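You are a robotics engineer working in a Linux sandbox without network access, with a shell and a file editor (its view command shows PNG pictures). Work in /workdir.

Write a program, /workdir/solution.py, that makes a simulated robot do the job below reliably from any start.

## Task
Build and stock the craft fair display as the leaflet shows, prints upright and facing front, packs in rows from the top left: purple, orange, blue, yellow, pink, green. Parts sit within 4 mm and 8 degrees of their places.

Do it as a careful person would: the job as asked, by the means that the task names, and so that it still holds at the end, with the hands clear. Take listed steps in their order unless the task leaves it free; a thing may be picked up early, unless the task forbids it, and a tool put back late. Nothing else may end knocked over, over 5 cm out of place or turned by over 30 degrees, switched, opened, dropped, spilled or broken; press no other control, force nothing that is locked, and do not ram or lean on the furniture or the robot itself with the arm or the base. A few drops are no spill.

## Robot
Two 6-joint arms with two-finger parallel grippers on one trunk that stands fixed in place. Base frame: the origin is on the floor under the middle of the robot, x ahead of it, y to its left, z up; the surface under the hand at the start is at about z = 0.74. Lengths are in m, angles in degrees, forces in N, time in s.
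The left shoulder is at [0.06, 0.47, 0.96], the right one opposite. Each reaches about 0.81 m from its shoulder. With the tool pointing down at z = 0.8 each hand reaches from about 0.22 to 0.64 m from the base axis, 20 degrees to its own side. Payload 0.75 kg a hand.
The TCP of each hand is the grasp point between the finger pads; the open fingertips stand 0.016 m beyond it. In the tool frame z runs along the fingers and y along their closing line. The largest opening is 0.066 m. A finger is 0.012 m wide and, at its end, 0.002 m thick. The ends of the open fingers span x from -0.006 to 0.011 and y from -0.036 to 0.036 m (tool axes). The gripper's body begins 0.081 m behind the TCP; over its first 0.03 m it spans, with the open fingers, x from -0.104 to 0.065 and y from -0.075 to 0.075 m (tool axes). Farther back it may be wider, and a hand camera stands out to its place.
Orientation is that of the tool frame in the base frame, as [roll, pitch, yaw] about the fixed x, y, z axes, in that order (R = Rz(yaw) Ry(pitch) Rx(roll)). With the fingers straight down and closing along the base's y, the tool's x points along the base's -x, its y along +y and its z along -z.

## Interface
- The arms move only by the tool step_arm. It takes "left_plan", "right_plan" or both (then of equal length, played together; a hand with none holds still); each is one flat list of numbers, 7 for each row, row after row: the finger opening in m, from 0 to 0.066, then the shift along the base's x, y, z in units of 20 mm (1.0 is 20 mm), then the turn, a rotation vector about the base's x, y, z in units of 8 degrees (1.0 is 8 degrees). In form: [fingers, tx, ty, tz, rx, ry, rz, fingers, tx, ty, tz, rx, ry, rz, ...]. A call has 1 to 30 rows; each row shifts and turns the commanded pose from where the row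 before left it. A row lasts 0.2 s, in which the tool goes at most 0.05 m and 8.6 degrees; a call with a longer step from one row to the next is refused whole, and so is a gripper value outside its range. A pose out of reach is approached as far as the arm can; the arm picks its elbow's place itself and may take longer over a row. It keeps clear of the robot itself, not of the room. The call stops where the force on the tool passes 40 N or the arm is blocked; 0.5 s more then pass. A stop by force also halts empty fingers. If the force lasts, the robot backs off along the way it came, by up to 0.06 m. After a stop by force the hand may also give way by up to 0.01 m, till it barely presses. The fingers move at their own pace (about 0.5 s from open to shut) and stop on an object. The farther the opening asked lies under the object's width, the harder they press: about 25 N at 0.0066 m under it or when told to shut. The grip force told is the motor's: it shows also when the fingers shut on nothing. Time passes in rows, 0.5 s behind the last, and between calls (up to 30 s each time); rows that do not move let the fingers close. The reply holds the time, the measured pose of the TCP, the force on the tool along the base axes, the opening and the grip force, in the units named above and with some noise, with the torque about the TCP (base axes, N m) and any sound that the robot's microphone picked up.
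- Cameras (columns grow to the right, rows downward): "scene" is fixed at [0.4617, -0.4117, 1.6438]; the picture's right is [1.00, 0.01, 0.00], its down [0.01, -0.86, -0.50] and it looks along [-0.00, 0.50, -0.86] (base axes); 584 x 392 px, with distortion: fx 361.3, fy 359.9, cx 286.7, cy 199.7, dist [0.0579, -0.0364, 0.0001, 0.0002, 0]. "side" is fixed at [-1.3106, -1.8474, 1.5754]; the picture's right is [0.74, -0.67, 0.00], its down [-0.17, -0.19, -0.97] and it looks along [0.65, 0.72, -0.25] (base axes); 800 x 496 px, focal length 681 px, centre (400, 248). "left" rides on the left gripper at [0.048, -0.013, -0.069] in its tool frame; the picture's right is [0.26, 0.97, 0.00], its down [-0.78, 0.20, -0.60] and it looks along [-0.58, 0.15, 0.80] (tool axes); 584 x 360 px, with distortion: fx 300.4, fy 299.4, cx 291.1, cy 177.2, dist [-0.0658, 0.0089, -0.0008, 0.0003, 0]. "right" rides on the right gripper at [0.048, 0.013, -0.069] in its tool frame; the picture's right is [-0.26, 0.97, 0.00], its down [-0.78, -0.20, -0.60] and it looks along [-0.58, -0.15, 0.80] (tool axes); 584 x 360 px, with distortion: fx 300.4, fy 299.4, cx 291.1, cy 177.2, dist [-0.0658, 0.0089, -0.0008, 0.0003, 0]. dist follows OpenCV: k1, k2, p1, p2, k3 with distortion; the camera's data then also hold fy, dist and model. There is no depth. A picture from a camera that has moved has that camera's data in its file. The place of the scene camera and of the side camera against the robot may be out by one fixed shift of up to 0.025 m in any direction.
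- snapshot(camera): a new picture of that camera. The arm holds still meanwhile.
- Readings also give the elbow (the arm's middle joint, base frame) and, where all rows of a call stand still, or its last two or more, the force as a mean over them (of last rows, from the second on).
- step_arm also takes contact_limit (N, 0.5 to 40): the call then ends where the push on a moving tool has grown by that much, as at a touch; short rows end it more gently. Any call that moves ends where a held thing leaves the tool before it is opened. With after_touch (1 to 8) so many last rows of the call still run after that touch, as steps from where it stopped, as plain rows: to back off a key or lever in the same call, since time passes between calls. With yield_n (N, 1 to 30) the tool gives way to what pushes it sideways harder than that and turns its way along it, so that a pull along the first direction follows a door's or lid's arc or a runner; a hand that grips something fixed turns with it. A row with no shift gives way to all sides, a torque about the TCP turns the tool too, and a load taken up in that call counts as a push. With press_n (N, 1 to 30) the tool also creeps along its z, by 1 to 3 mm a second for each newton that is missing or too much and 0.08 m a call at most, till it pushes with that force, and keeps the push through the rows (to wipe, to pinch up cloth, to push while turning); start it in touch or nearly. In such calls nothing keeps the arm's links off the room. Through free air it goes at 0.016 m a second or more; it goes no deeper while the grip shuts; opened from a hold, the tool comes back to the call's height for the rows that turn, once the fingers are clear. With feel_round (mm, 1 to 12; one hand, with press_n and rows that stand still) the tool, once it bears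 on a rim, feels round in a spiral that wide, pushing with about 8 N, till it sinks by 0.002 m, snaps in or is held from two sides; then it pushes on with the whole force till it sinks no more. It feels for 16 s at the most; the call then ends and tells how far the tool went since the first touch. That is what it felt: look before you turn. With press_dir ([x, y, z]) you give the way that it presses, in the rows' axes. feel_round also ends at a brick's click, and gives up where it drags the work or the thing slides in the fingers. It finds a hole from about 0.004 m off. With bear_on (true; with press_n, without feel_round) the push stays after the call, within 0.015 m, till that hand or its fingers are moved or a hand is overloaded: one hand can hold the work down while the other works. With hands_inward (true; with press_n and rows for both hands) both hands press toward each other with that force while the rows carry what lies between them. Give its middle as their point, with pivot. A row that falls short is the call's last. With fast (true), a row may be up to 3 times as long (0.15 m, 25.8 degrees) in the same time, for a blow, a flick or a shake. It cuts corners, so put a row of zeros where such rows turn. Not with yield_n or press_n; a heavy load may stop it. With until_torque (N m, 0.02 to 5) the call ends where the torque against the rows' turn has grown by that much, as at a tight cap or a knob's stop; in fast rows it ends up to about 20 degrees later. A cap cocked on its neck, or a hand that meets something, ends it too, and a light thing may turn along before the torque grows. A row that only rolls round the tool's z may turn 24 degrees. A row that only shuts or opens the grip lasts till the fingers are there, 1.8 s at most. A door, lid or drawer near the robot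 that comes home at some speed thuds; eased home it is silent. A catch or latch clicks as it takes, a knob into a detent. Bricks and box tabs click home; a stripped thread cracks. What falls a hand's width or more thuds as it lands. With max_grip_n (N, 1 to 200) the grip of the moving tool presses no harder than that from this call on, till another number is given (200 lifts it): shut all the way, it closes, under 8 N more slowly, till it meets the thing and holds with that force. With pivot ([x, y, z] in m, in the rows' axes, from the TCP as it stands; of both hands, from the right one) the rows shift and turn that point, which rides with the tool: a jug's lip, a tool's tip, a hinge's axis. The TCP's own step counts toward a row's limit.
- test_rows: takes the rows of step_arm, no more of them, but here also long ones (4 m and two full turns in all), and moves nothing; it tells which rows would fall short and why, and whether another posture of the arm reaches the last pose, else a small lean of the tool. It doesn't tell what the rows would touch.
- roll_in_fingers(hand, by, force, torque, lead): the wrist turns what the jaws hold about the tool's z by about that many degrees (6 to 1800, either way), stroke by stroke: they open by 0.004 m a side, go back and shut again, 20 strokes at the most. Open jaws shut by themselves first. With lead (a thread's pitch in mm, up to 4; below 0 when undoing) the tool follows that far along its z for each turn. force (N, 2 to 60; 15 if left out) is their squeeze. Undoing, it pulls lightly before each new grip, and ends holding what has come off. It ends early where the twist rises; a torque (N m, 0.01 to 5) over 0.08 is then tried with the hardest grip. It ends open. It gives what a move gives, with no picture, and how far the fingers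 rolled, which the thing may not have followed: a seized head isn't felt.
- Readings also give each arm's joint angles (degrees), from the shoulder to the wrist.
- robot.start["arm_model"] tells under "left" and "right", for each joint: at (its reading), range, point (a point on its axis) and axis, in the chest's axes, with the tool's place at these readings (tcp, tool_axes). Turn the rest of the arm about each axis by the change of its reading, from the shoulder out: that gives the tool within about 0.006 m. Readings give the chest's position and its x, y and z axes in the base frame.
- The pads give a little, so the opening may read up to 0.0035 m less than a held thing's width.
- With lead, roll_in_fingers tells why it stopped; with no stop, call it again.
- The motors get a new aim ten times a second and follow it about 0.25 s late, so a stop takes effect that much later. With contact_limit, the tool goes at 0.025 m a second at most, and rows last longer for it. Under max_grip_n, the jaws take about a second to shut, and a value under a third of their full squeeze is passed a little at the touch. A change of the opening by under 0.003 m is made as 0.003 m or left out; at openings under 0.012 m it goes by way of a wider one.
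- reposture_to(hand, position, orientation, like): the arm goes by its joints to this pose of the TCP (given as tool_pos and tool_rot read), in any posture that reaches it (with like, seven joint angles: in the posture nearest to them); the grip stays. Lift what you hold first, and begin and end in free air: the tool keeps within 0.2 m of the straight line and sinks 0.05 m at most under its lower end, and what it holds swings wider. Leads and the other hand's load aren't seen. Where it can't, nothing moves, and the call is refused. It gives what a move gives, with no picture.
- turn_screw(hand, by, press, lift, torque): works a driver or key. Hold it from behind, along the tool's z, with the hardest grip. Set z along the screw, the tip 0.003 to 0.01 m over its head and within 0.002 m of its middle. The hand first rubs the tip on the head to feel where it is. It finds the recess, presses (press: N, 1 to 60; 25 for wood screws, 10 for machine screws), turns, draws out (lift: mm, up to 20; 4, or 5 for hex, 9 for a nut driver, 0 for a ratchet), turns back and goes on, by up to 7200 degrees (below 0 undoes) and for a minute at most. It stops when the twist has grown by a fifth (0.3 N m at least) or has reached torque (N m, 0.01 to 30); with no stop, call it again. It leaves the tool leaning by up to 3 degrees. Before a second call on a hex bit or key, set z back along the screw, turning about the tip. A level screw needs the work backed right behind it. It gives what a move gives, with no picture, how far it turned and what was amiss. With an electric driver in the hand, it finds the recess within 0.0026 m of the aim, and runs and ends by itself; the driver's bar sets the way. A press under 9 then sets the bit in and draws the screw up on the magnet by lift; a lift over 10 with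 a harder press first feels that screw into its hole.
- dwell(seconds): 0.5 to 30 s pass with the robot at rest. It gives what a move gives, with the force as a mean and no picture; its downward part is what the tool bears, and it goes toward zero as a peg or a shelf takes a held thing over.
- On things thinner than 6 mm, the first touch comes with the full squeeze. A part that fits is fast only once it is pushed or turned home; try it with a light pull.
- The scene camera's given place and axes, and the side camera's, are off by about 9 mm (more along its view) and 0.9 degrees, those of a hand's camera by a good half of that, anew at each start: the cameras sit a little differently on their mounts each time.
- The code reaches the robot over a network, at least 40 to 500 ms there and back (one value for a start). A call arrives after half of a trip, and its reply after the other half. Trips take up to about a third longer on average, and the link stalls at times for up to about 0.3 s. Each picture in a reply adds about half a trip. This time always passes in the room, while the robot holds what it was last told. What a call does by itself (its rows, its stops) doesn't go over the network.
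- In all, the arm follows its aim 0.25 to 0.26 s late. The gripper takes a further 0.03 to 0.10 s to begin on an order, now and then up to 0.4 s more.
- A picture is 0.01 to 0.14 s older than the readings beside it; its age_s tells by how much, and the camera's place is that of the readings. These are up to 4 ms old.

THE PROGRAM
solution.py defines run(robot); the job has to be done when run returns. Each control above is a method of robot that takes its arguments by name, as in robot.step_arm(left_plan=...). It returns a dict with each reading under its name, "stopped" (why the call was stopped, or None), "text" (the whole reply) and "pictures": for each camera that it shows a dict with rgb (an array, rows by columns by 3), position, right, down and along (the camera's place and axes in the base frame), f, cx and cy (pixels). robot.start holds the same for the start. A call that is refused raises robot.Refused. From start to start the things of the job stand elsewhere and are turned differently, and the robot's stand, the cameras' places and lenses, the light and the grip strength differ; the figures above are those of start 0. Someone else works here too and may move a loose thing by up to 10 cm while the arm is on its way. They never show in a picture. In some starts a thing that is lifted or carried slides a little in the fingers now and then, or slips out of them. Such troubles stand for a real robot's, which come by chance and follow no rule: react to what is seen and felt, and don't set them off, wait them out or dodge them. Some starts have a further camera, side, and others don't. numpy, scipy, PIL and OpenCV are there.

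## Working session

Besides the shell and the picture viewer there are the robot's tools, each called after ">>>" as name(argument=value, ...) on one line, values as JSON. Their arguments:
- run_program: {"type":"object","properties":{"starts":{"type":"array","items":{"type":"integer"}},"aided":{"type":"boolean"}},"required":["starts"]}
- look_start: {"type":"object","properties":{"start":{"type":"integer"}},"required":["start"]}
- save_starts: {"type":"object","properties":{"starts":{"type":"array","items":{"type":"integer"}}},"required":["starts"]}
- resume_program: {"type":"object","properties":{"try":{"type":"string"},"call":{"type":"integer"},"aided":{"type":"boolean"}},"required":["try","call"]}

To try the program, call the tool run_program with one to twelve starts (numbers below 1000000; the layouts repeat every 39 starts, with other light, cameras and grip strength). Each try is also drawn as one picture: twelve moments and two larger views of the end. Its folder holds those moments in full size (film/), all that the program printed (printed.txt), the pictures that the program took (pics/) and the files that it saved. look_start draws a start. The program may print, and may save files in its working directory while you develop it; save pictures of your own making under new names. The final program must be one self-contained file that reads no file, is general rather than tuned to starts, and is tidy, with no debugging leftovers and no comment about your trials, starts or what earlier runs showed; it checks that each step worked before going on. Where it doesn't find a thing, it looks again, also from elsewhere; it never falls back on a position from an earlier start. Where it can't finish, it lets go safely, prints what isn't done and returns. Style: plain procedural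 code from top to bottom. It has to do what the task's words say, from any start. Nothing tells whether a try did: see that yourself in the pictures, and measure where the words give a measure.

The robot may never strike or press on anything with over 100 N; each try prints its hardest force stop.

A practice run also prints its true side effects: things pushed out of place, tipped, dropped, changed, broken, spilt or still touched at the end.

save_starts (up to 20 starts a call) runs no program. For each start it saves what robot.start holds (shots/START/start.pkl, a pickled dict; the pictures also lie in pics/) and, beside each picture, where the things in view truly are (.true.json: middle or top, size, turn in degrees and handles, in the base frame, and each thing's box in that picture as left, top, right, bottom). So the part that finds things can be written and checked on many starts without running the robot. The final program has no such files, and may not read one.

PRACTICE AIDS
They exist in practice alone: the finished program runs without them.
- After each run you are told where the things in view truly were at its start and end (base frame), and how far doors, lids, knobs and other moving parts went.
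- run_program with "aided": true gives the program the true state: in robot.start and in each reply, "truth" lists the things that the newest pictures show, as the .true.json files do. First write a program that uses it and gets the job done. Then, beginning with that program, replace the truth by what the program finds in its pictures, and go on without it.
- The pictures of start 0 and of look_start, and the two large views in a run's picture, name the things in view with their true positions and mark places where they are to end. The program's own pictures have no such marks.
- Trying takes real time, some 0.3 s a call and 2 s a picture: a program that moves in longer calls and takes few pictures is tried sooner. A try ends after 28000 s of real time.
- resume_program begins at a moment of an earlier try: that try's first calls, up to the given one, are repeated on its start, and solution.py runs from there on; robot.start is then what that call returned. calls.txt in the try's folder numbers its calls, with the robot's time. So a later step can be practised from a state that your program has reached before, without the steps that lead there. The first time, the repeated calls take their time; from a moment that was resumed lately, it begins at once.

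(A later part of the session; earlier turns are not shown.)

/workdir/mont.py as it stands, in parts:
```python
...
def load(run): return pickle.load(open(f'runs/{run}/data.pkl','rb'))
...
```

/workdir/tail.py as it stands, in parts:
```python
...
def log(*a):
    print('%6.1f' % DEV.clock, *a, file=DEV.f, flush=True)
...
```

>>> run_program(starts=[146,147,148,149,150,151,152,153,154,155,156,157])

```text
start 146: the program ran to its end; ended at 754 s after 400 calls; force stops 0; side effects: none; picture: runs/034_start146/film.png
truly, at the start (base frame, m): stepped side middle [0.511, -0.099, 0.831], turned -90.0 degrees; stepped side middle [0.511, -0.147, 0.831], turned -90.0 degrees; slotted shelf middle [0.338, 0.389, 0.759], turned -120.0 degrees; slotted shelf middle [0.5, 0.468, 0.759], turned -118.0 degrees; slotted shelf middle [0.623, 0.249, 0.759], turned -97.0 degrees; navy sign middle [0.58, 0.416, 0.782], turned -90.0 degrees; pink sticker pack middle [0.57, -0.209, 0.781], turned -90.0 degrees; green sticker pack middle [0.38, -0.287, 0.781], turned -90.0 degrees; blue sticker pack middle [0.57, -0.287, 0.781], turned -90.0 degrees; yellow sticker pack middle [0.475, -0.209, 0.781], turned -90.0 degrees; purple sticker pack middle [0.38, -0.209, 0.781], turned -90.0 degrees; orange sticker pack middle [0.475, -0.287, 0.781], turned -90.0 degrees; price tag middle [0.365, 0.236, 0.78], turned -90.0 degrees; purple tester spray middle [0.334, -0.097, 0.799], turned 18.0 degrees; display base middle [0.495, 0.106, 0.755], turned -90.0 degrees; display board middle [0.465, 0.106, 0.752], turned -90.0 degrees
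truly, at the end (base frame, m): stepped side middle [0.495, 0.021, 0.831], turned -90.0 degrees; stepped side middle [0.495, 0.191, 0.831], turned -90.0 degrees; slotted shelf middle [0.447, 0.106, 0.78], turned -90.0 degrees; slotted shelf middle [0.485, 0.106, 0.804], turned -90.0 degrees; slotted shelf middle [0.523, 0.106, 0.828], turned -90.0 degrees; navy sign middle [0.555, 0.105, 0.908], turned -90.0 degrees; pink sticker pack middle [0.448, 0.145, 0.808], turned -90.0 degrees; green sticker pack middle [0.448, 0.067, 0.808], turned -90.0 degrees; blue sticker pack middle [0.486, 0.146, 0.832], turned -90.0 degrees; yellow sticker pack middle [0.486, 0.067, 0.832], turned -90.0 degrees; purple sticker pack middle [0.524, 0.146, 0.856], turned -90.0 degrees; orange sticker pack middle [0.523, 0.066, 0.856], turned -90.0 degrees; price tag middle [0.447, 0.246, 0.78], turned -90.0 degrees; purple tester spray middle [0.453, -0.043, 0.803], turned -91.0 degrees
The display is built and stocked.
sim 754 s, real 1535 s, cpu 140 s, from 11:24:36, calls 400, done 14

start 147: the program ran to its end; ended at 744 s after 387 calls; force stops 0; side effects: none; picture: runs/034_start147/film.png
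truly, at the start (base frame, m): stepped side middle [0.511, -0.149, 0.831], turned -90.0 degrees; stepped side middle [0.511, -0.197, 0.831], turned -90.0 degrees; slotted shelf middle [0.493, 0.35, 0.759], turned -98.0 degrees; slotted shelf middle [0.435, 0.368, 0.759], turned -90.0 degrees; slotted shelf middle [0.326, 0.2, 0.759], turned 89.0 degrees; navy sign middle [0.58, 0.366, 0.782], turned -90.0 degrees; pink sticker pack middle [0.57, -0.259, 0.781], turned -90.0 degrees; green sticker pack middle [0.38, -0.337, 0.781], turned -90.0 degrees; blue sticker pack middle [0.57, -0.337, 0.781], turned -90.0 degrees; yellow sticker pack middle [0.475, -0.259, 0.781], turned -90.0 degrees; purple sticker pack middle [0.38, -0.259, 0.781], turned -90.0 degrees; orange sticker pack middle [0.475, -0.337, 0.781], turned -90.0 degrees; price tag middle [0.365, 0.186, 0.78], turned -90.0 degrees; purple tester spray middle [0.327, -0.068, 0.799], turned 20.0 degrees; display board middle [0.465, 0.056, 0.752], turned -90.0 degrees; display base middle [0.495, 0.056, 0.755], turned -90.0 degrees
truly, at the end (base frame, m): stepped side middle [0.495, 0.141, 0.831], turned -90.0 degrees; stepped side middle [0.495, -0.029, 0.831], turned -90.0 degrees; slotted shelf middle [0.485, 0.055, 0.804], turned -90.0 degrees; slotted shelf middle [0.447, 0.056, 0.78], turned -90.0 degrees; slotted shelf middle [0.523, 0.056, 0.828], turned 90.0 degrees; navy sign middle [0.555, 0.055, 0.908], turned -90.0 degrees; pink sticker pack middle [0.448, 0.096, 0.808], turned -90.0 degrees; green sticker pack middle [0.448, 0.017, 0.808], turned -90.0 degrees; blue sticker pack middle [0.486, 0.094, 0.832], turned -90.0 degrees; yellow sticker pack middle [0.486, 0.015, 0.832],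 turned -90.0 degrees; purple sticker pack middle [0.524, 0.095, 0.856], turned -90.0 degrees; orange sticker pack middle [0.523, 0.015, 0.856], turned -90.0 degrees; price tag middle [0.448, 0.196, 0.78], turned -90.0 degrees; purple tester spray middle [0.453, -0.093, 0.803], turned -90.0 degrees
The display is built and stocked.
sim 744 s, real 1477 s, cpu 130 s, from 11:24:40, calls 387, done 14

start 148: the program ran to its end; ended at 860 s after 392 calls; force stops 0; side effects: none; picture: runs/034_start148/film.png
truly, at the start (base frame, m): stepped side middle [0.511, -0.149, 0.831], turned -90.0 degrees; stepped side middle [0.511, -0.197, 0.831], turned -90.0 degrees; slotted shelf middle [0.323, 0.371, 0.759], turned -121.0 degrees; slotted shelf middle [0.435, 0.368, 0.759], turned -90.0 degrees; slotted shelf middle [0.49, 0.366, 0.759], turned -92.0 degrees; navy sign middle [0.58, 0.366, 0.782], turned -90.0 degrees; pink sticker pack middle [0.57, -0.259, 0.781], turned -90.0 degrees; green sticker pack middle [0.38, -0.337, 0.781], turned -90.0 degrees; blue sticker pack middle [0.57, -0.337, 0.781], turned -90.0 degrees; yellow sticker pack middle [0.475, -0.259, 0.781], turned -90.0 degrees; purple sticker pack middle [0.38, -0.259, 0.781], turned -90.0 degrees; orange sticker pack middle [0.475, -0.337, 0.781], turned -90.0 degrees; price tag middle [0.365, 0.186, 0.78], turned -90.0 degrees; purple tester spray middle [0.398, -0.196, 0.799], turned 178.0 degrees; display base middle [0.495, 0.056, 0.755], turned -90.0 degrees; display board middle [0.465, 0.056, 0.752], turned -90.0 degrees
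truly, at the end (base frame, m): stepped side middle [0.497, -0.03, 0.831], turned -90.0 degrees; stepped side middle [0.497, 0.14, 0.831], turned -90.0 degrees; slotted shelf middle [0.524, 0.056, 0.828], turned -90.0 degrees; slotted shelf middle [0.487, 0.054, 0.804], turned -90.0 degrees; slotted shelf middle [0.449, 0.054, 0.78], turned -90.0 degrees; navy sign middle [0.556, 0.055, 0.908], turned -90.0 degrees; pink sticker pack middle [0.449, 0.094, 0.808], turned -90.0 degrees; green sticker pack middle [0.449, 0.015, 0.808], turned -90.0 degrees; blue sticker pack middle [0.487, 0.094, 0.832], turned -90.0 degrees; yellow sticker pack middle [0.488, 0.015, 0.832], turned -90.0 degrees; purple sticker pack middle [0.524, 0.095, 0.856], turned -90.0 degrees; orange sticker pack middle [0.525, 0.017, 0.856], turned -90.0 degrees; price tag middle [0.449, 0.197, 0.78], turned -90.0 degrees; purple tester spray middle [0.455, -0.094, 0.803], turned -90.0 degrees
The display is built and stocked.
sim 860 s, real 1683 s, cpu 140 s, from 11:24:04, calls 392, done 14

start 149: the program ran to its end; ended at 755 s after 380 calls; force stops 0; side effects: none; picture: runs/034_start149/film.png
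truly, at the start (base frame, m): stepped side middle [0.561, -0.149, 0.831], turned -90.0 degrees; stepped side middle [0.561, -0.197, 0.831], turned -90.0 degrees; slotted shelf middle [0.43, 0.37, 0.759], turned -88.0 degrees; slotted shelf middle [0.485, 0.368, 0.759], turned -90.0 degrees; slotted shelf middle [0.547, 0.357, 0.759], turned 86.0 degrees; navy sign middle [0.63, 0.366, 0.782], turned -90.0 degrees; pink sticker pack middle [0.62, -0.259, 0.781], turned -90.0 degrees; green sticker pack middle [0.43, -0.337, 0.781], turned -90.0 degrees; blue sticker pack middle [0.62, -0.337, 0.781], turned -90.0 degrees; yellow sticker pack middle [0.525, -0.259, 0.781], turned -90.0 degrees; purple sticker pack middle [0.43, -0.259, 0.781], turned -90.0 degrees; orange sticker pack middle [0.525, -0.337, 0.781], turned -90.0 degrees; price tag middle [0.415, 0.186, 0.78], turned -90.0 degrees; purple tester spray middle [0.401, 0.083, 0.799], turned 20.0 degrees; display board middle [0.515, 0.056, 0.752], turned -90.0 degrees; display base middle [0.545, 0.056, 0.755], turned -90.0 degrees
truly, at the end (base frame, m): stepped side middle [0.546, 0.141, 0.831], turned -90.0 degrees; stepped side middle [0.546, -0.029, 0.831], turned -90.0 degrees; slotted shelf middle [0.574, 0.056, 0.828], turned 90.0 degrees; slotted shelf middle [0.498, 0.056, 0.78], turned -90.0 degrees; slotted shelf middle [0.535, 0.055, 0.804], turned 90.0 degrees; navy sign middle [0.606, 0.057, 0.908], turned -90.0 degrees; pink sticker pack middle [0.499, 0.095, 0.808], turned -90.0 degrees; green sticker pack middle [0.498, 0.015, 0.808], turned -90.0 degrees; blue sticker pack middle [0.536, 0.095, 0.832], turned -90.0 degrees; yellow sticker pack middle [0.536, 0.016, 0.832], turned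 -90.0 degrees; purple sticker pack middle [0.575, 0.096, 0.856], turned -90.0 degrees; orange sticker pack middle [0.574, 0.015, 0.856], turned -90.0 degrees; price tag middle [0.497, 0.197, 0.78], turned -90.0 degrees; purple tester spray middle [0.504, -0.093, 0.803], turned -90.0 degrees
The display is built and stocked.
sim 754 s, real 1537 s, cpu 145 s, from 11:24:04, calls 380, done 14

start 150: the program ran to its end; ended at 835 s after 447 calls; force stops 0; side effects: none; picture: runs/034_start150/film.png
truly, at the start (base frame, m): stepped side middle [0.461, -0.099, 0.831], turned -90.0 degrees; stepped side middle [0.461, -0.147, 0.831], turned -90.0 degrees; slotted shelf middle [0.333, 0.39, 0.759], turned -88.0 degrees; slotted shelf middle [0.283, 0.32, 0.759], turned 94.0 degrees; slotted shelf middle [0.482, 0.461, 0.759], turned 101.0 degrees; navy sign middle [0.53, 0.416, 0.782], turned -90.0 degrees; pink sticker pack middle [0.52, -0.209, 0.781], turned -90.0 degrees; green sticker pack middle [0.33, -0.287, 0.781], turned -90.0 degrees; blue sticker pack middle [0.52, -0.287, 0.781], turned -90.0 degrees; yellow sticker pack middle [0.425, -0.209, 0.781], turned -90.0 degrees; purple sticker pack middle [0.33, -0.209, 0.781], turned -90.0 degrees; orange sticker pack middle [0.425, -0.287, 0.781], turned -90.0 degrees; price tag middle [0.315, 0.236, 0.78], turned -90.0 degrees; purple tester spray middle [0.565, 0.059, 0.799], turned 90.0 degrees; display board middle [0.415, 0.106, 0.752], turned -90.0 degrees; display base middle [0.445, 0.106, 0.755], turned -90.0 degrees
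truly, at the end (base frame, m): stepped side middle [0.446, 0.191, 0.831], turned -90.0 degrees; stepped side middle [0.446, 0.021, 0.831], turned -90.0 degrees; slotted shelf middle [0.397, 0.106, 0.78], turned -90.0 degrees; slotted shelf middle [0.436, 0.107, 0.804], turned 90.0 degrees; slotted shelf middle [0.474, 0.107, 0.828], turned 90.0 degrees; navy sign middle [0.505, 0.107, 0.908], turned -90.0 degrees; pink sticker pack middle [0.397, 0.146, 0.808], turned -90.0 degrees; green sticker pack middle [0.397, 0.067, 0.808], turned -90.0 degrees; blue sticker pack middle [0.436, 0.146, 0.832], turned -90.0 degrees; yellow sticker pack middle [0.436, 0.067, 0.832], turned -90.0 degrees; purple sticker pack middle [0.475, 0.148, 0.856], turned -90.0 degrees; orange sticker pack middle [0.475, 0.068, 0.856], turned -90.0 degrees; price tag middle [0.397, 0.246, 0.78], turned -89.0 degrees; purple tester spray middle [0.403, -0.044, 0.803], turned -90.0 degrees
left side: stopped: stopped in row 4 (left hand): the held thing left the tool; the commanded pose is now the measured one
left side: the spray is not seen in the hand
left side: the spray is not seen in the hand
The display is built and stocked.
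sim 835 s, real 1705 s, cpu 171 s, from 11:24:01, calls 447, done 14

start 151: the program ran to its end; ended at 779 s after 416 calls; force stops 0; side effects: none; picture: runs/034_start151/film.png
truly, at the start (base frame, m): stepped side middle [0.561, -0.149, 0.831], turned -90.0 degrees; stepped side middle [0.561, -0.197, 0.831], turned -90.0 degrees; slotted shelf middle [0.366, 0.433, 0.759], turned 67.0 degrees; slotted shelf middle [0.485, 0.368, 0.759], turned -90.0 degrees; slotted shelf middle [0.535, 0.42, 0.759], turned 93.0 degrees; navy sign middle [0.63, 0.366, 0.782], turned -90.0 degrees; pink sticker pack middle [0.62, -0.259, 0.781], turned -90.0 degrees; green sticker pack middle [0.43, -0.337, 0.781], turned -90.0 degrees; blue sticker pack middle [0.62, -0.337, 0.781], turned -90.0 degrees; yellow sticker pack middle [0.525, -0.259, 0.781], turned -90.0 degrees; purple sticker pack middle [0.43, -0.259, 0.781], turned -90.0 degrees; orange sticker pack middle [0.525, -0.337, 0.781], turned -90.0 degrees; price tag middle [0.415, 0.186, 0.78], turned -90.0 degrees; purple tester spray middle [0.472, -0.242, 0.799], turned -78.0 degrees; display board middle [0.515, 0.056, 0.752], turned -90.0 degrees; display base middle [0.545, 0.056, 0.755], turned -90.0 degrees
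truly, at the end (base frame, m): stepped side middle [0.546, -0.029, 0.831], turned -90.0 degrees; stepped side middle [0.546, 0.141, 0.831], turned -90.0 degrees; slotted shelf middle [0.573, 0.057, 0.828], turned 90.0 degrees; slotted shelf middle [0.498, 0.056, 0.78], turned -90.0 degrees; slotted shelf middle [0.535, 0.057, 0.804], turned 90.0 degrees; navy sign middle [0.606, 0.057, 0.908], turned -90.0 degrees; pink sticker pack middle [0.499, 0.095, 0.808], turned -90.0 degrees; green sticker pack middle [0.499, 0.016, 0.808], turned -90.0 degrees; blue sticker pack middle [0.536, 0.097, 0.832], turned -90.0 degrees; yellow sticker pack middle [0.535, 0.018, 0.832], turned -90.0 degrees; purple sticker pack middle [0.574, 0.096, 0.856], turned -90.0 degrees; orange sticker pack middle [0.574, 0.017, 0.856], turned -90.0 degrees; price tag middle [0.497, 0.196, 0.78], turned -90.0 degrees; purple tester spray middle [0.502, -0.093, 0.803], turned -90.0 degrees
The display is built and stocked.
sim 779 s, real 1611 s, cpu 143 s, from 11:24:34, calls 416, done 14

start 152: the program ran to its end; ended at 844 s after 418 calls; force stops 0; side effects: none; picture: runs/034_start152/film.png
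truly, at the start (base frame, m): stepped side middle [0.511, -0.149, 0.831], turned -90.0 degrees; stepped side middle [0.511, -0.197, 0.831], turned -90.0 degrees; slotted shelf middle [0.368, 0.408, 0.759], turned 85.0 degrees; slotted shelf middle [0.435, 0.368, 0.759], turned -90.0 degrees; slotted shelf middle [0.482, 0.354, 0.759], turned 85.0 degrees; navy sign middle [0.58, 0.366, 0.782], turned -90.0 degrees; pink sticker pack middle [0.57, -0.259, 0.781], turned -90.0 degrees; green sticker pack middle [0.38, -0.337, 0.781], turned -90.0 degrees; blue sticker pack middle [0.57, -0.337, 0.781], turned -90.0 degrees; yellow sticker pack middle [0.475, -0.259, 0.781], turned -90.0 degrees; purple sticker pack middle [0.38, -0.259, 0.781], turned -90.0 degrees; orange sticker pack middle [0.475, -0.337, 0.781], turned -90.0 degrees; price tag middle [0.365, 0.186, 0.78], turned -90.0 degrees; purple tester spray middle [0.327, 0.054, 0.799], turned 60.0 degrees; display base middle [0.495, 0.056, 0.755], turned -90.0 degrees; display board middle [0.465, 0.056, 0.752], turned -90.0 degrees
truly, at the end (base frame, m): stepped side middle [0.496, 0.141, 0.831], turned -90.0 degrees; stepped side middle [0.496, -0.029, 0.831], turned -90.0 degrees; slotted shelf middle [0.448, 0.057, 0.78], turned 90.0 degrees; slotted shelf middle [0.524, 0.056, 0.828], turned -90.0 degrees; slotted shelf middle [0.485, 0.056, 0.804], turned 90.0 degrees; navy sign middle [0.556, 0.055, 0.908], turned -90.0 degrees; pink sticker pack middle [0.448, 0.097, 0.808], turned -90.0 degrees; green sticker pack middle [0.449, 0.018, 0.808], turned -90.0 degrees; blue sticker pack middle [0.486, 0.095, 0.832], turned -90.0 degrees; yellow sticker pack middle [0.485, 0.016, 0.832],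 turned -90.0 degrees; purple sticker pack middle [0.524, 0.095, 0.856], turned -90.0 degrees; orange sticker pack middle [0.524, 0.016, 0.856], turned -90.0 degrees; price tag middle [0.447, 0.197, 0.78], turned -90.0 degrees; purple tester spray middle [0.453, -0.094, 0.803], turned -90.0 degrees
pink pack: the pack 5 does not sit right
The display is built and stocked.
sim 844 s, real 1776 s, cpu 157 s, from 11:23:31, calls 418, done 14

start 153: the program ran to its end; ended at 740 s after 376 calls; force stops 0; side effects: none; picture: runs/034_start153/film.png
truly, at the start (base frame, m): stepped side middle [0.511, -0.149, 0.831], turned -90.0 degrees; stepped side middle [0.511, -0.197, 0.831], turned -90.0 degrees; slotted shelf middle [0.357, 0.422, 0.759], turned -114.0 degrees; slotted shelf middle [0.435, 0.368, 0.759], turned -90.0 degrees; slotted shelf middle [0.49, 0.366, 0.759], turned -92.0 degrees; navy sign middle [0.58, 0.366, 0.782], turned -90.0 degrees; pink sticker pack middle [0.57, -0.259, 0.781], turned -90.0 degrees; green sticker pack middle [0.38, -0.337, 0.781], turned -90.0 degrees; blue sticker pack middle [0.57, -0.337, 0.781], turned -90.0 degrees; yellow sticker pack middle [0.475, -0.259, 0.781], turned -90.0 degrees; purple sticker pack middle [0.38, -0.259, 0.781], turned -90.0 degrees; orange sticker pack middle [0.475, -0.337, 0.781], turned -90.0 degrees; price tag middle [0.365, 0.186, 0.78], turned -90.0 degrees; purple tester spray middle [0.532, -0.267, 0.799], turned 1.0 degrees; display base middle [0.495, 0.056, 0.755], turned -90.0 degrees; display board middle [0.465, 0.056, 0.752], turned -90.0 degrees
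truly, at the end (base frame, m): stepped side middle [0.496, 0.141, 0.831], turned -90.0 degrees; stepped side middle [0.496, -0.029, 0.831], turned -90.0 degrees; slotted shelf middle [0.524, 0.056, 0.828], turned -90.0 degrees; slotted shelf middle [0.486, 0.056, 0.804], turned -90.0 degrees; slotted shelf middle [0.448, 0.056, 0.78], turned -90.0 degrees; navy sign middle [0.556, 0.056, 0.908], turned -90.0 degrees; pink sticker pack middle [0.449, 0.095, 0.808], turned -90.0 degrees; green sticker pack middle [0.449, 0.017, 0.808], turned -90.0 degrees; blue sticker pack middle [0.486, 0.095, 0.832], turned -90.0 degrees; yellow sticker pack middle [0.486, 0.016, 0.832], turned -90.0 degrees; purple sticker pack middle [0.525, 0.096, 0.856], turned -90.0 degrees; orange sticker pack middle [0.525, 0.017, 0.856], turned -90.0 degrees; price tag middle [0.447, 0.197, 0.78], turned -90.0 degrees; purple tester spray middle [0.453, -0.094, 0.803], turned -89.0 degrees
The display is built and stocked.
sim 740 s, real 1572 s, cpu 141 s, from 11:23:32, calls 376, done 14

start 154: the program ran to its end; ended at 778 s after 389 calls; force stops 0; side effects: none; picture: runs/034_start154/film.png
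truly, at the start (base frame, m): stepped side middle [0.511, -0.149, 0.831], turned -90.0 degrees; stepped side middle [0.511, -0.197, 0.831], turned -90.0 degrees; slotted shelf middle [0.316, 0.427, 0.759], turned -99.0 degrees; slotted shelf middle [0.443, 0.422, 0.759], turned 91.0 degrees; slotted shelf middle [0.521, 0.359, 0.759], turned 82.0 degrees; navy sign middle [0.58, 0.366, 0.782], turned -90.0 degrees; pink sticker pack middle [0.57, -0.259, 0.781], turned -90.0 degrees; green sticker pack middle [0.38, -0.337, 0.781], turned -90.0 degrees; blue sticker pack middle [0.57, -0.337, 0.781], turned -90.0 degrees; yellow sticker pack middle [0.475, -0.259, 0.781], turned -90.0 degrees; purple sticker pack middle [0.38, -0.259, 0.781], turned -90.0 degrees; orange sticker pack middle [0.475, -0.337, 0.781], turned -90.0 degrees; price tag middle [0.365, 0.186, 0.78], turned -90.0 degrees; purple tester spray middle [0.38, 0.014, 0.799], turned 98.0 degrees; display board middle [0.465, 0.056, 0.752], turned -90.0 degrees; display base middle [0.495, 0.056, 0.755], turned -90.0 degrees
truly, at the end (base frame, m): stepped side middle [0.496, 0.141, 0.831], turned -90.0 degrees; stepped side middle [0.496, -0.029, 0.831], turned -90.0 degrees; slotted shelf middle [0.524, 0.057, 0.828], turned -90.0 degrees; slotted shelf middle [0.486, 0.056, 0.804], turned 90.0 degrees; slotted shelf middle [0.448, 0.055, 0.78], turned 90.0 degrees; navy sign middle [0.556, 0.055, 0.908], turned -90.0 degrees; pink sticker pack middle [0.448, 0.094, 0.808], turned -90.0 degrees; green sticker pack middle [0.448, 0.016, 0.808], turned -90.0 degrees; blue sticker pack middle [0.487, 0.096, 0.832], turned -90.0 degrees; yellow sticker pack middle [0.487, 0.016, 0.832], turned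 -90.0 degrees; purple sticker pack middle [0.525, 0.096, 0.856], turned -90.0 degrees; orange sticker pack middle [0.525, 0.017, 0.856], turned -90.0 degrees; price tag middle [0.448, 0.196, 0.78], turned -90.0 degrees; purple tester spray middle [0.454, -0.093, 0.803], turned -90.0 degrees
The display is built and stocked.
sim 778 s, real 1524 s, cpu 134 s, from 11:24:39, calls 389, done 14

start 155: the program ran to its end; ended at 829 s after 395 calls; force stops 0; side effects: none; picture: runs/034_start155/film.png
truly, at the start (base frame, m): stepped side middle [0.511, -0.149, 0.831], turned -90.0 degrees; stepped side middle [0.511, -0.197, 0.831], turned -90.0 degrees; slotted shelf middle [0.322, 0.171, 0.759], turned 84.0 degrees; slotted shelf middle [0.366, 0.391, 0.759], turned -128.0 degrees; slotted shelf middle [0.631, 0.313, 0.758], turned 79.0 degrees; navy sign middle [0.58, 0.366, 0.782], turned -90.0 degrees; pink sticker pack middle [0.57, -0.259, 0.781], turned -90.0 degrees; green sticker pack middle [0.38, -0.337, 0.781], turned -90.0 degrees; blue sticker pack middle [0.57, -0.337, 0.781], turned -90.0 degrees; yellow sticker pack middle [0.475, -0.259, 0.781], turned -90.0 degrees; purple sticker pack middle [0.38, -0.259, 0.781], turned -90.0 degrees; orange sticker pack middle [0.475, -0.337, 0.781], turned -90.0 degrees; price tag middle [0.365, 0.186, 0.78], turned -90.0 degrees; purple tester spray middle [0.384, -0.175, 0.799], turned 11.0 degrees; display board middle [0.465, 0.056, 0.752], turned -90.0 degrees; display base middle [0.495, 0.056, 0.755], turned -90.0 degrees
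truly, at the end (base frame, m): stepped side middle [0.497, -0.03, 0.831], turned -90.0 degrees; stepped side middle [0.497, 0.14, 0.831], turned -90.0 degrees; slotted shelf middle [0.525, 0.055, 0.828], turned -90.0 degrees; slotted shelf middle [0.487, 0.055, 0.804], turned -90.0 degrees; slotted shelf middle [0.449, 0.055, 0.78], turned 90.0 degrees; navy sign middle [0.557, 0.055, 0.908], turned -90.0 degrees; pink sticker pack middle [0.449, 0.095, 0.808], turned -90.0 degrees; green sticker pack middle [0.449, 0.016, 0.808], turned -90.0 degrees; blue sticker pack middle [0.487, 0.094, 0.832], turned -90.0 degrees; yellow sticker pack middle [0.487, 0.016, 0.832], turned -90.0 degrees; purple sticker pack middle [0.526, 0.096, 0.856], turned -90.0 degrees; orange sticker pack middle [0.526, 0.016, 0.856], turned -90.0 degrees; price tag middle [0.448, 0.197, 0.78], turned -90.0 degrees; purple tester spray middle [0.453, -0.093, 0.803], turned -90.0 degrees
The display is built and stocked.
sim 829 s, real 1766 s, cpu 137 s, from 11:23:31, calls 395, done 14

start 156: the program ran to its end; ended at 876 s after 407 calls; force stops 0; side effects: none; picture: runs/034_start156/film.png
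truly, at the start (base frame, m): stepped side middle [0.511, -0.099, 0.831], turned -90.0 degrees; stepped side middle [0.511, -0.147, 0.831], turned -90.0 degrees; slotted shelf middle [0.332, 0.396, 0.759], turned -97.0 degrees; slotted shelf middle [0.435, 0.418, 0.759], turned -90.0 degrees; slotted shelf middle [0.607, 0.356, 0.759], turned 90.0 degrees; navy sign middle [0.58, 0.416, 0.782], turned -90.0 degrees; pink sticker pack middle [0.57, -0.209, 0.781], turned -90.0 degrees; green sticker pack middle [0.38, -0.287, 0.781], turned -90.0 degrees; blue sticker pack middle [0.57, -0.287, 0.781], turned -90.0 degrees; yellow sticker pack middle [0.475, -0.209, 0.781], turned -90.0 degrees; purple sticker pack middle [0.38, -0.209, 0.781], turned -90.0 degrees; orange sticker pack middle [0.475, -0.287, 0.781], turned -90.0 degrees; price tag middle [0.365, 0.236, 0.78], turned -90.0 degrees; purple tester spray middle [0.307, 0.189, 0.799], turned -157.0 degrees; display base middle [0.495, 0.106, 0.755], turned -90.0 degrees; display board middle [0.465, 0.106, 0.752], turned -90.0 degrees
truly, at the end (base frame, m): stepped side middle [0.496, 0.191, 0.831], turned -90.0 degrees; stepped side middle [0.496, 0.021, 0.831], turned -90.0 degrees; slotted shelf middle [0.486, 0.105, 0.804], turned -90.0 degrees; slotted shelf middle [0.448, 0.105, 0.78], turned -90.0 degrees; slotted shelf middle [0.524, 0.105, 0.828], turned -90.0 degrees; navy sign middle [0.556, 0.107, 0.908], turned -90.0 degrees; pink sticker pack middle [0.449, 0.145, 0.808], turned -90.0 degrees; green sticker pack middle [0.449, 0.066, 0.808], turned -90.0 degrees; blue sticker pack middle [0.487, 0.144, 0.832], turned -90.0 degrees; yellow sticker pack middle [0.486, 0.066, 0.832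], turned -90.0 degrees; purple sticker pack middle [0.525, 0.145, 0.856], turned -90.0 degrees; orange sticker pack middle [0.525, 0.064, 0.856], turned -90.0 degrees; price tag middle [0.447, 0.246, 0.78], turned -90.0 degrees; purple tester spray middle [0.453, -0.043, 0.803], turned -90.0 degrees
The display is built and stocked.
sim 876 s, real 1699 s, cpu 151 s, from 11:23:59, calls 407, done 14

start 157: the program ran to its end; ended at 726 s after 400 calls; force stops 0; side effects: none; picture: runs/034_start157/film.png
truly, at the start (base frame, m): stepped side middle [0.511, -0.149, 0.831], turned -90.0 degrees; stepped side middle [0.511, -0.197, 0.831], turned -90.0 degrees; slotted shelf middle [0.38, 0.37, 0.759], turned -88.0 degrees; slotted shelf middle [0.435, 0.368, 0.759], turned -90.0 degrees; slotted shelf middle [0.49, 0.366, 0.759], turned -92.0 degrees; navy sign middle [0.58, 0.366, 0.782], turned -90.0 degrees; pink sticker pack middle [0.57, -0.259, 0.781], turned -90.0 degrees; green sticker pack middle [0.38, -0.337, 0.781], turned -90.0 degrees; blue sticker pack middle [0.57, -0.337, 0.781], turned -90.0 degrees; yellow sticker pack middle [0.475, -0.259, 0.781], turned -90.0 degrees; purple sticker pack middle [0.38, -0.259, 0.781], turned -90.0 degrees; orange sticker pack middle [0.475, -0.337, 0.781], turned -90.0 degrees; price tag middle [0.365, 0.186, 0.78], turned -90.0 degrees; purple tester spray middle [0.344, -0.214, 0.799], turned 93.0 degrees; display base middle [0.495, 0.056, 0.755], turned -90.0 degrees; display board middle [0.465, 0.056, 0.752], turned -90.0 degrees
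truly, at the end (base frame, m): stepped side middle [0.496, 0.141, 0.831], turned -90.0 degrees; stepped side middle [0.496, -0.029, 0.831], turned -90.0 degrees; slotted shelf middle [0.524, 0.055, 0.828], turned -90.0 degrees; slotted shelf middle [0.485, 0.056, 0.804], turned -90.0 degrees; slotted shelf middle [0.447, 0.056, 0.78], turned -90.0 degrees; navy sign middle [0.556, 0.056, 0.908], turned -90.0 degrees; pink sticker pack middle [0.448, 0.095, 0.808], turned -90.0 degrees; green sticker pack middle [0.447, 0.017, 0.808], turned -90.0 degrees; blue sticker pack middle [0.486, 0.097, 0.832], turned -90.0 degrees; yellow sticker pack middle [0.486, 0.017, 0.832], turned -90.0 degrees; purple sticker pack middle [0.524, 0.096, 0.856], turned -90.0 degrees; orange sticker pack middle [0.524, 0.016, 0.856], turned -90.0 degrees; price tag middle [0.447, 0.197, 0.78], turned -90.0 degrees; purple tester spray middle [0.453, -0.093, 0.803], turned -90.0 degrees
The display is built and stocked.
sim 726 s, real 1528 s, cpu 141 s, from 11:23:31, calls 400, done 14
```

```bash
cd /workdir; grep -n "PICK_UP\|SETBACK in [ph]\|STOPPED\|HAND_OVER\|PUT_IN\|spray \(held\|loose\)\|PUT_BACK" runs/034_start150/log.txt | cut -c1-190 | head -32; echo; n=$(grep -n "does not sit" runs/034_start152/log.txt | head -1 | cut -d: -f1); sed -n "$((n-12)),$((n+2))p" runs/034_start152/log.txt | cut -c1-190;  grep -n "PICK_UP pack 5" runs/034_start152/log.txt; ls runs/034_start155; python -c "
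import json,glob
j=json.load(open(glob.glob('shots/0/pics/*scene*.true.json')[0])); print(type(j)); print(json.dumps(j)[:900])"
```

```text
27:  31.0         spray loose [120.  -55.4   0. ] [ 0.1 -0.2 89.9]
29:  31.0 PICK_UP spray left cost 13.1 lean0 sink0 w34 p[ 0  0 50] a[-0.87  0.   -0.5 ] c[-0.5   0.    0.87] real 277
32:  65.1        spray loose 0.73/199 at [119.9 -55.7  -0.2  -0.6   0.5  89.6] moved [-0.3  0.1 -0.2  0.1  0.6 -0.3] [  0. -41. -16. -42.]
38:  75.3   STOPPED stopped in row 4 (left hand): the held thing left the tool; the commanded pose is now the measured one
40:  75.3 SETBACK in pick_up stopped: stopped in row 4 (left hand): the held thing left the tool; the commanded pose is now the measured one
44:  75.3 PUT_BACK  real 319
45:  75.3 HAND_OVER lean0 sink0 w21 p[ 0  0 93] a[ 0.26 -0.   -0.97] c[ 0.97 -0.    0.26] at [-52. -65. 140.  -4. -47.  12.] real 320
49:  83.6        spray held 0.37/294 at [-53.5 -62.1 132.6  -4.  -46.9  11.9] moved [-0.6  0.4  0.3 -0.1  0.1  0. ] slip [-1.2  0.   0.3  0.  -0.2  0. ] [  0. -41. -16. -42.]
50:  83.6 SETBACK in hand_over the spray is not seen in the hand
52:  83.6 PUT_IN left lean0 sink0 w34 p[ 0  0 51] a[-0.87  0.   -0.5 ] c[-0.5   0.    0.87] to [ 15. 266.  16.] real 341
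56:  95.7        spray held 0.38/248 at [ 12.4 263.9  46.   -5.4 -70.1 -12.9] moved [-0.8  0.1 -0.1 -0.1  0.   0. ] slip [-1.2  0.   0.3  0.  -0.2  0. ] [  0. -41. -16. -42.]
57:  95.7 SETBACK in put_in the spray is not seen in the hand
58:  95.7 SETBACK in put_back the spray is not seen in the hand
62:  95.7 PUT_BACK  real 363
63:  95.7 HAND_OVER lean0 sink0 w34 p[ 0  0 38] a[0. 0. 1.] c[ 0. -1.  0.] at [-121.  -49.  294.  -77.  -83.  -39.] real 364
67: 110.7        spray held 0.40/308 at [-121.1  -48.5  293.4  -76.8  -82.3  -39.8] moved [-0.   0.5 -0.2 -0.  -0.1  0.1] slip [-1.2  0.   0.3  0.  -0.2  0. ] [ -6. -43. -11. -63.]
68: 110.7 SETBACK in hand_over the spray is not seen in the hand
70: 110.7 PUT_IN left lean0 sink0 w34 p[ 0  0 51] a[-0.87  0.   -0.5 ] c[-0.5   0.    0.87] to [  5. 202.  16.] real 391
74: 121.7        spray held 0.35/252 at [  1.6 202.7  43.7  -4.8 -70.1 -12.8] moved [ 0.  -0.2  0.2 -0.1 -0.   0.1] slip [-1.2  0.   0.3  0.  -0.2  0. ] [ -6. -43. -11. -63.]
75: 121.7 SETBACK in put_in the spray is not seen in the hand
76: 121.7 SETBACK in put_back the spray is not seen in the hand
80: 121.7 PUT_BACK  real 413
81: 121.7 HAND_OVER lean0 sink0 w34 p[ 0  0 38] a[0. 0. 1.] c[ 0. -1.  0.] at [ -57. -170.  266.  -76.  -77.  -22.] real 414
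85: 132.3        spray held 0.75/310 at [ -52.1 -196.   259.2  -76.3  -67.8  -23.3] moved [-16.5  -0.5 -21.5   0.3   6.8   4.1] slip [-14.6   0.1  20.2   3.3   6.7  -2.3] [ -4. -66. -29. -84
91: 142.4 HAND_OVER lean0 sink0 w34 p[ 0  0 50] a[ 0.  0. -1.] c[-1.  0. -0.] at [ -76. -164.  264.  -68.  -19.  -39.] real 446
95: 152.1        spray held 0.89/283 at [ -77.8 -163.3  263.2  -67.9  -17.8  -39.6] moved [-1.3 -1.1  0.  -0.   1.7  0.3] slip [-1.  -0.1 -1.3 -1.6 -0.3  0.3] [ -3. -83. -56. -99.]
101: 162.0 PUT_IN left lean0 sink0 w34 p[ 1  0 52] a[ 0.  0. -1.] c[-1.  0. -0.] to [-39. 262.  -0.] real 476
105: 167.8        spray held 0.92/270 at [-41.3 267.7  30.3   1.5   2.3 -89.3] moved [-5.  -0.7 -2.3 -0.1  2.4  0.5] slip [ 3.7  0.   4.2 -0.1  2.8 -0.5] [ -2. -76. -68. -83.]
111: 173.8        spray held 0.92/271 at [-39.7 262.5  -0.3   0.   -0.1 -90.1] moved [ 0.4 -0.5  0.2 -0.  -0.  -0. ] slip [ 3.7  0.   4.2 -0.1  2.8 -0.5] [ -2. -66. -65. -69.]
115: 178.7        spray loose 0.90/207 at [-39.7 262.7  -0.3   0.    0.1 -91. ] moved [-0.2  0.1 -0.  -0.1  0.1 -0.9] [ -1. -81. -80. -80.]
129: 187.5         spray loose [-39.7 262.1  -1. ] [ -0.3  -0.2 -89.8]
131: 187.5 PICK_UP side 1 right cost 15.9 lean0 sink0 w6 p[10  0 42] a[ 0.87  0.   -0.5 ] c[0.5  0.   0.87] real 532

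 599.0     play n296 l 2 at [-46.3  68.9 107.2] miss [ 0.8 -0.1  0.3] dq [ 0.01 -0.01 -0.11 -0.04 -0.14  0.34] w 2.9 F [-4.7  2.7  2. ]
 600.5     play n297 l 2 at [-47.8  68.3 101.9] miss [-0.6 -0.7  1. ] dq [ 0.09 -0.1  -0.02 -0.08  0.08 -0.03] w 2.9 F [ 0.3 -0.8  1.8]
 602.2     play n298 l 4 at [-47.4  68.9  89.1] miss [-0.3 -0.1  0.2] dq [ 0.08 -0.14  0.15  0.08 -0.23 -0.08] w 2.9 F [0.7 0.  2.2]
 603.8     play n299 l 3 at [-47.3  68.8  81.6] miss [-0.2 -0.2  1.7] dq [ 0.04 -0.26  0.12  0.06 -0.02 -0.01] w 2.9 F [-5.2  2.   4.6]
 603.8   look#54 n301 1.1s known 0.92/1119 r [ 0.3  1.  -0.1  0.   0.  -0. ] l [ 0.2 -0.3  0.4 -0.1 -0.1 -0. ]
 603.8        pack 5 held 0.93/84 at [-47.8  36.1  26.3  -1.5   0.2   0.3] moved [-0.5 -3.4 -2.4 -1.4  0.3  0.2] slip [-1.3  0.6  0.9  0.5  2.  -0. ]
 603.8        shelf 3 placed 0.93/176 at [-48.   -0.1  22.   -1.    2.5   0.2] moved [-0.5 -0.   0.4 -1.1  0.7  0.1]
 607.4     play n302 l 2 at [-46.5  68.5  81.3] miss [ 0.7 -0.3 -0.3] dq [-0.04  0.19 -0.22  0.01  0.12 -0.07] w 15.8 F [-4.8  1.6  2.7]
 609.4     play n303 l 5 at [-46.8 110.9 106.4] miss [-0.6 -0.8 -0.1] dq [ 0.18 -0.08 -0.04 -0.29 -0.2   0.58] w 15.8 F [ 6.2 -2.6 -4.2]
 609.4   look#55 n305 1.2s known 0.93/1315 r [ 0.2  0.4  0.  -0.  -0.  -0. ] l [ 0.1  0.3  0.1 -0.   0.1 -0. ]
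 609.4        pack 5 placed 0.91/79 at [-47.4  35.9  26.4  -1.2  -0.    0.1] moved [ 0.4 -0.3  0.1  0.3 -0.2 -0.1]
 609.4        shelf 3 placed 0.87/243 at [-48.   -0.4  22.2  -0.7   2.8   0.2] moved [-0.1 -0.2  0.2  0.3  0.2  0.1]
 609.4 SETBACK in put_in the pack 5 does not sit right
 609.4 SETBACK in do_job the pack 5 does not sit right
 609.4 GET_CLEAR  real 1342
372: 548.9 PICK_UP pack 5 right cost 12.2 lean0 sink0 w4 p[  0 -10  42] a[ 0.    0.5  -0.87] c[0.   0.87 0.5 ] real 1228
432: 625.4 PICK_UP pack 5 left cost 3.6 lean0 sink0 w60 p[ 0  0 54] a[ 0.71  0.   -0.71] c[0.71 0.   0.71] real 1377
calls.txt
data.pkl
film
film.png
log.txt
pics
printed.txt
solution.py
<class 'dict'>
{"time_s": 0.0, "things": [{"name": "stepped side", "centre": [0.511, -0.099, 0.831], "size": [0.006, 0.141, 0.161], "yaw": -90.0, "tilt": 0, "foot_top_z": [0.751, 0.912], "box": [289, 237, 356, 264]}, {"name": "stepped side", "centre": [0.511, -0.147, 0.831], "size": [0.006, 0.141, 0.161], "yaw": -90.0, "tilt": 0, "foot_top_z": [0.751, 0.912], "box": [289, 258, 358, 283]}, {"name": "slotted shelf", "centre": [0.332, 0.396, 0.759], "size": [0.22, 0.02, 0.022], "yaw": -97.0, "tilt": 0, "foot_top_z": [0.748, 0.77], "box": [248, 97, 262, 143]}, {"name": "slotted shelf", "centre": [0.435, 0.418, 0.759], "size": [0.22, 0.02, 0.022], "yaw": -90.0, "tilt": 0, "foot_top_z": [0.748, 0.77], "box": [287, 82, 294, 137]}, {"name": "slotted shelf", "centre": [0.607, 0.356, 0.759], "size": [0.22, 0.02, 0.022], "yaw": 90.0, "tilt": 0, "foot_top_z": [0.748, 0.77], "box": [340, 95, 352, 154]}, {"name": "n
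```

View /workdir/runs/034_start155/film.png

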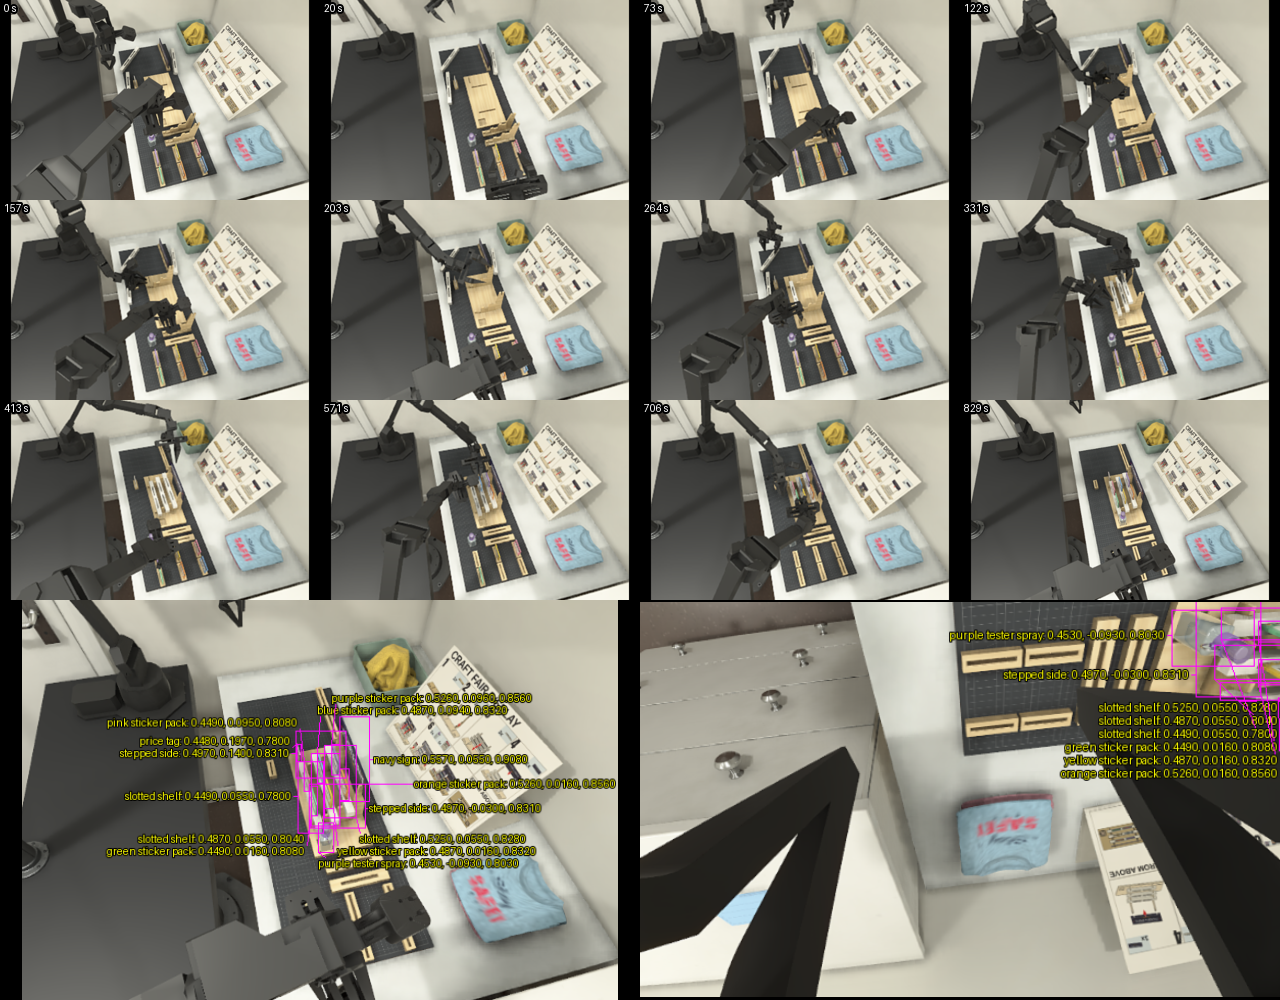

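```bash
cd /workdir && sed -n '/^def doubt_part/,/^def find_board/p' src/60_look.py | head -150
```

```text
def doubt_part(part):
    """Give a part a fresh prior; a loose one that lies nearly level is likely to lie quite level."""
    doubt(part.node, DOUBT[part.state], level=part.state != 'held')
    T = part.node.T
    up = T[:3, np.abs(T[2, :3]).argmax()]
    tilt = np.cross(up * np.sign(up[2]), Z)
    if part.state == 'loose' and length(tilt) < 0.2:
        part.node.T0 = T @ from_six(np.r_[0, 0, 0, np.degrees(tilt @ T[:3, :3])])


def share_found(m, names, faint=False):
    """The share of the named things' visible edge that the pictures bear out, and how much of it is visible."""
    rows = np.isin(m.name, list(names)) & (~m.faint | faint) if m else np.zeros(0, bool)
    return (m.found[rows].mean() if rows.any() else 0), rows.sum()


def evidence(m, part):
    """How much more of the part's edge is borne out than would be by chance."""
    return (m.found - np.where(m.faint, 0.35, 0.5) * part.kind.clarity)[m.name == part.name].sum() if m else -np.inf


def sees(m, part, least=0.6):
    share, amount = share_found(m, [part.name])
    whole_share, whole_amount = share_found(m, [part.name], True)
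    least *= part.kind.clarity
    return (share > least and amount >= 12) or (whole_share > least and whole_amount >= 40 + 3 * amount)


def refutes(m, part):
    share, amount = share_found(m, [part.name])
    return share < (0.45 if part.state == 'loose' else 0.35) * part.kind.clarity and amount >= 25


def hand_view(world, arm):
    picture = world.robot.snapshot(camera=arm.name)['pictures'][arm.name]
    camera = read_camera(picture)
    arm.stated_mounts.append(to_six(inv(arm.reading) @ camera))
    take_pose(arm, camera @ inv(from_six(np.median(arm.stated_mounts, 0))))
    arm.plan = [arm.q]
    return make_view(picture, [arm.node, arm.mount])


def seek(views, part, tools, known, reaches, plain=0.86):
    """Search for the part near where it is thought to be, and farther off for as long as it isn't plainly there.
    With a far reach, it may also have swivelled in the fingers, or have been pushed along its length."""
    free, best, first = [*tools, part.node], None, part.node.T
    searches = [(reach, None) for reach in reaches]
    if max(reaches) > 1 and part.state == 'held':
        searches += [(1, spin(1, a * k) @ first) for a in (20, 40, 60, 80) for k in (-1, 1)]
    if max(reaches) > 1 and part.state == 'loose' and part.sort == 'shelf':
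        searches += [(1.5, frame(first[:3, 1] * d * k) @ first) for d in (20, 40, 60, 80, 100) for k in (-1, 1)]
    for reach, guess in searches:
        if guess is not None:
            part.node.T = part.node.T0 = guess
        m = fit(views, free, known | {part.name}, int(40 + 160 * reach), 3, tools, reach)
        if best is None or evidence(m, part) > evidence(best[0], part) + 3 * reach + 12 * (guess is not None):
            best = m, [(n.T, n.T0) for n in free]
        for n, poses in zip(free, best[1]):
            n.T, n.T0 = poses
        enough = 1 if reach < 1 else 0.8 if part.state == 'loose' else 0.75 if reach < 2 and guess is None else 0.65
        if sees(best[0], part, min(plain, enough) / part.kind.clarity):
            break
    return best[0]


def tell_way(views, part, tools, known):
    """Try the ways round in which the part looks nearly the same, and keep the one that this look
    and the earlier ones bear out best. A print may be out of sight, so it takes more to turn a printed part."""
    last, free, now = part.chain[-1], [*tools, part.node], part.ways.argmax()
    first, trials, worths, seen = [(n.T, n.T0) for n in [last, *free]], [], np.zeros(len(part.ways)), False
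    for k, way in enumerate(inv(part.kind.lookalikes[now]) @ part.kind.lookalikes):
        for n, poses in zip([last, *free], first):
            n.T, n.T0 = poses
        last.T, last.T0 = last.T @ way, last.T0 @ way
        m = fit(views, free, known | {part.name}, 0)
        seen |= sees(m, part, 0.55)
        worths[k] = evidence(m, part) + 3 * (k == now and part.sort in PRINTED)
        trials.append([(n.T, n.T0) for n in [last, *free]])
    if seen:
        part.ways = 0.7 * part.ways + np.maximum(worths - worths.max(), -40)
    for n, poses in zip([last, *free], trials[part.ways.argmax()]):
        n.T, n.T0 = poses


def look(world, arms, parts=(), tries=30, touching=()):
    """Take a picture with each arm, and fit these arms and the parts to it, the first part most thoroughly.
    Gives the measurement, or None if the pictures don't show what is known to be there."""
    views = [hand_view(world, arm) for arm in arms]
    for view, arm in zip(views, arms):
        view.items = table_items(world) + arm_items(world, arm)
    everything = [*parts, *(p for p in on_table(world) if all(p is not q for q in parts))]
    before = [p.node.T for p in everything]
    for p in everything:
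        doubt_part(p)
    carriers = [arm for arm in world.arms if any(arm is a for a in arms) or any(arm.part is p for p in parts)]
    for arm in carriers:
        doubt_tool(arm)
        if any(arm is a for a in touching):
            arm.node.cov = arm.node.cov + np.diag(np.square(spread(0.8, 0.3)))
    tools, known = [arm.node for arm in carriers], known_names(world) - {p.name for p in parts}
    fit(views, tools, known, tries, 2)
    for p in parts[1:]:
        seek(views, p, tools, known, [0.8])
    for p in parts[:1]:
        seek(views, p, tools, known, [0.25, 1, 0.4, 2.5])
        if len(p.ways) > 1:
            tell_way(views, p, tools, known)
    m = fit(views, tools + [p.node for p in everything], known | {p.name for p in everything}, 0)
    share, amount = share_found(m, known)
    sound = m is not None and (share > 0.55 or amount < 40)
    for k, (p, T) in enumerate(zip(everything, before)):
        if k >= len(parts) or not sound or not sees(m, p, 0.55):
            p.node.T = T
    for arm in carriers:
        if not sound:
            arm.node.T = arm.node.T0
        elif all(arm is not a for a in touching):
            learn_errors(arm)
    if sound:
        m.views = [frozen(view, arm_items(world, arm)) for view, arm in zip(views, arms)]
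    return m if sound else None


def calibrate_cameras(world):
    """Find how each hand's camera sits, from the outline of its fingers against the bright room."""
    views = {arm.name: [] for arm in world.arms}
    for k, (bend, opening) in enumerate([(45, 66), (45, 36), (25, 66), (60, 50), (30, 30), (70, 66)]):
        for arm in world.arms:
            set_opening(arm, opening)
            follow(arm, [arm.q, np.r_[PARKED[:4], bend, 25 * (k // 2)]])
        play(world)
        sure = k > 0
        for arm in world.arms:
            view = hand_view(world, arm)
            view.chain, view.items = [arm.mount], finger_items([], arm.width)
            views[arm.name].append(view)
            if k > 0:
                arm.mount.T = arm.mount.T0
                m = fit(views[arm.name], [arm.mount], tries=200, rounds=4)
                sure &= m is not None and m.found.mean() > 0.5 and np.sqrt(np.diag(m.cov)[:3]).max() < 0.7
        if sure:
            return


# ---------------------------------------------------------------- finding the board and the loose parts

MAT_HEIGHT = 748
CELL, FIELD, STRAY = 3.0, ((-260, 280), (-570, 570)), 200
```

```bash
cd /workdir && python rl.py 034_start150 "$(python - <<'EOF'
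import re
ks=[]
L=open('/workdir/runs/034_start150/log.txt').read().split('\n')
for i,l in enumerate(L[:90]):
    m=re.search(r'look#(\d+)',l)
    if m and any('spray held' in x for x in L[i+1:i+3]): ks.append(int(m.group(1)))
print([ks[0],ks[-1]])
EOF
)" 2 1.0; grep -n "look#" runs/034_start150/log.txt | head -14 | cut -c1-120
```

```text
8:  11.7   look#0 n9 0.4s known 0.84/349 l [-4.  19.9 -2.9 -2.6 -2.5  1.6]
9:  11.7   look#1 n10 0.5s known 0.93/569 r [ 2.8  1.8 -3.5 -3.6  0.1  0.1]
12:  15.6   look#2 n12 0.3s known 0.91/356 l [ 0.5 -0.9  0.4 -0.   0.1 -0. ]
13:  15.6   look#3 n13 0.4s known 0.90/656 r [ 1.6 -0.3 -0.4 -0.1  0.3 -0.1]
16:  21.2   look#4 n15 0.4s known 0.94/428 l [-0.2  1.  -0.5 -0.1  0.1 -0.1]
17:  21.2   look#5 n16 0.5s known 0.95/764 r [ 0.   2.1 -0.5 -0.1 -0.2  0. ]
19:  25.1   look#6 n18 0.3s known 0.91/256 l [-0.7  0.7  1.4 -0.   0.1  0.1]
21:  31.0   look#7 n20 0.3s known 0.82/310 l [-0.1 -0.8  0.1 -0.2  0.1 -0.1]
31:  65.1   look#8 n22 0.9s known 0.93/228 l [ 0.5  0.8  0.1 -0.   0.1 -0.1]
48:  83.6   look#9 n32 5.8s known 0.90/984 r [ 0.7  0.5  2.  -0.2 -0.2 -0.3] l [0.5 0.5 0.3 0.1 0.1 0.1]
55:  95.7   look#10 n35 3.5s known 0.93/378 r [-0.  -0.7 -0.3  0.  -0.1 -0.1] l [0.3 0.2 0.7 0.1 0.  0. ]
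66: 110.7   look#11 n39 4.1s known 0.91/531 r [-0.3  0.6  0.2  0.  -0.2 -0.1] l [-0.1  0.5  0.2  0.1 -0.1 -0. ]
73: 121.7   look#12 n42 3.4s known 0.91/359 r [-0.1  0.2  0.4 -0.2 -0.1 -0. ] l [ 0.1 -0.2 -0.1  0.1 -0.   0. ]
84: 132.3   look#13 n45 2.1s known 0.94/633 r [-0.4  0.  -0.6 -0.  -0.   0. ] l [-0.3 -0.6  0.   0.1 -0.1  0. ]
```

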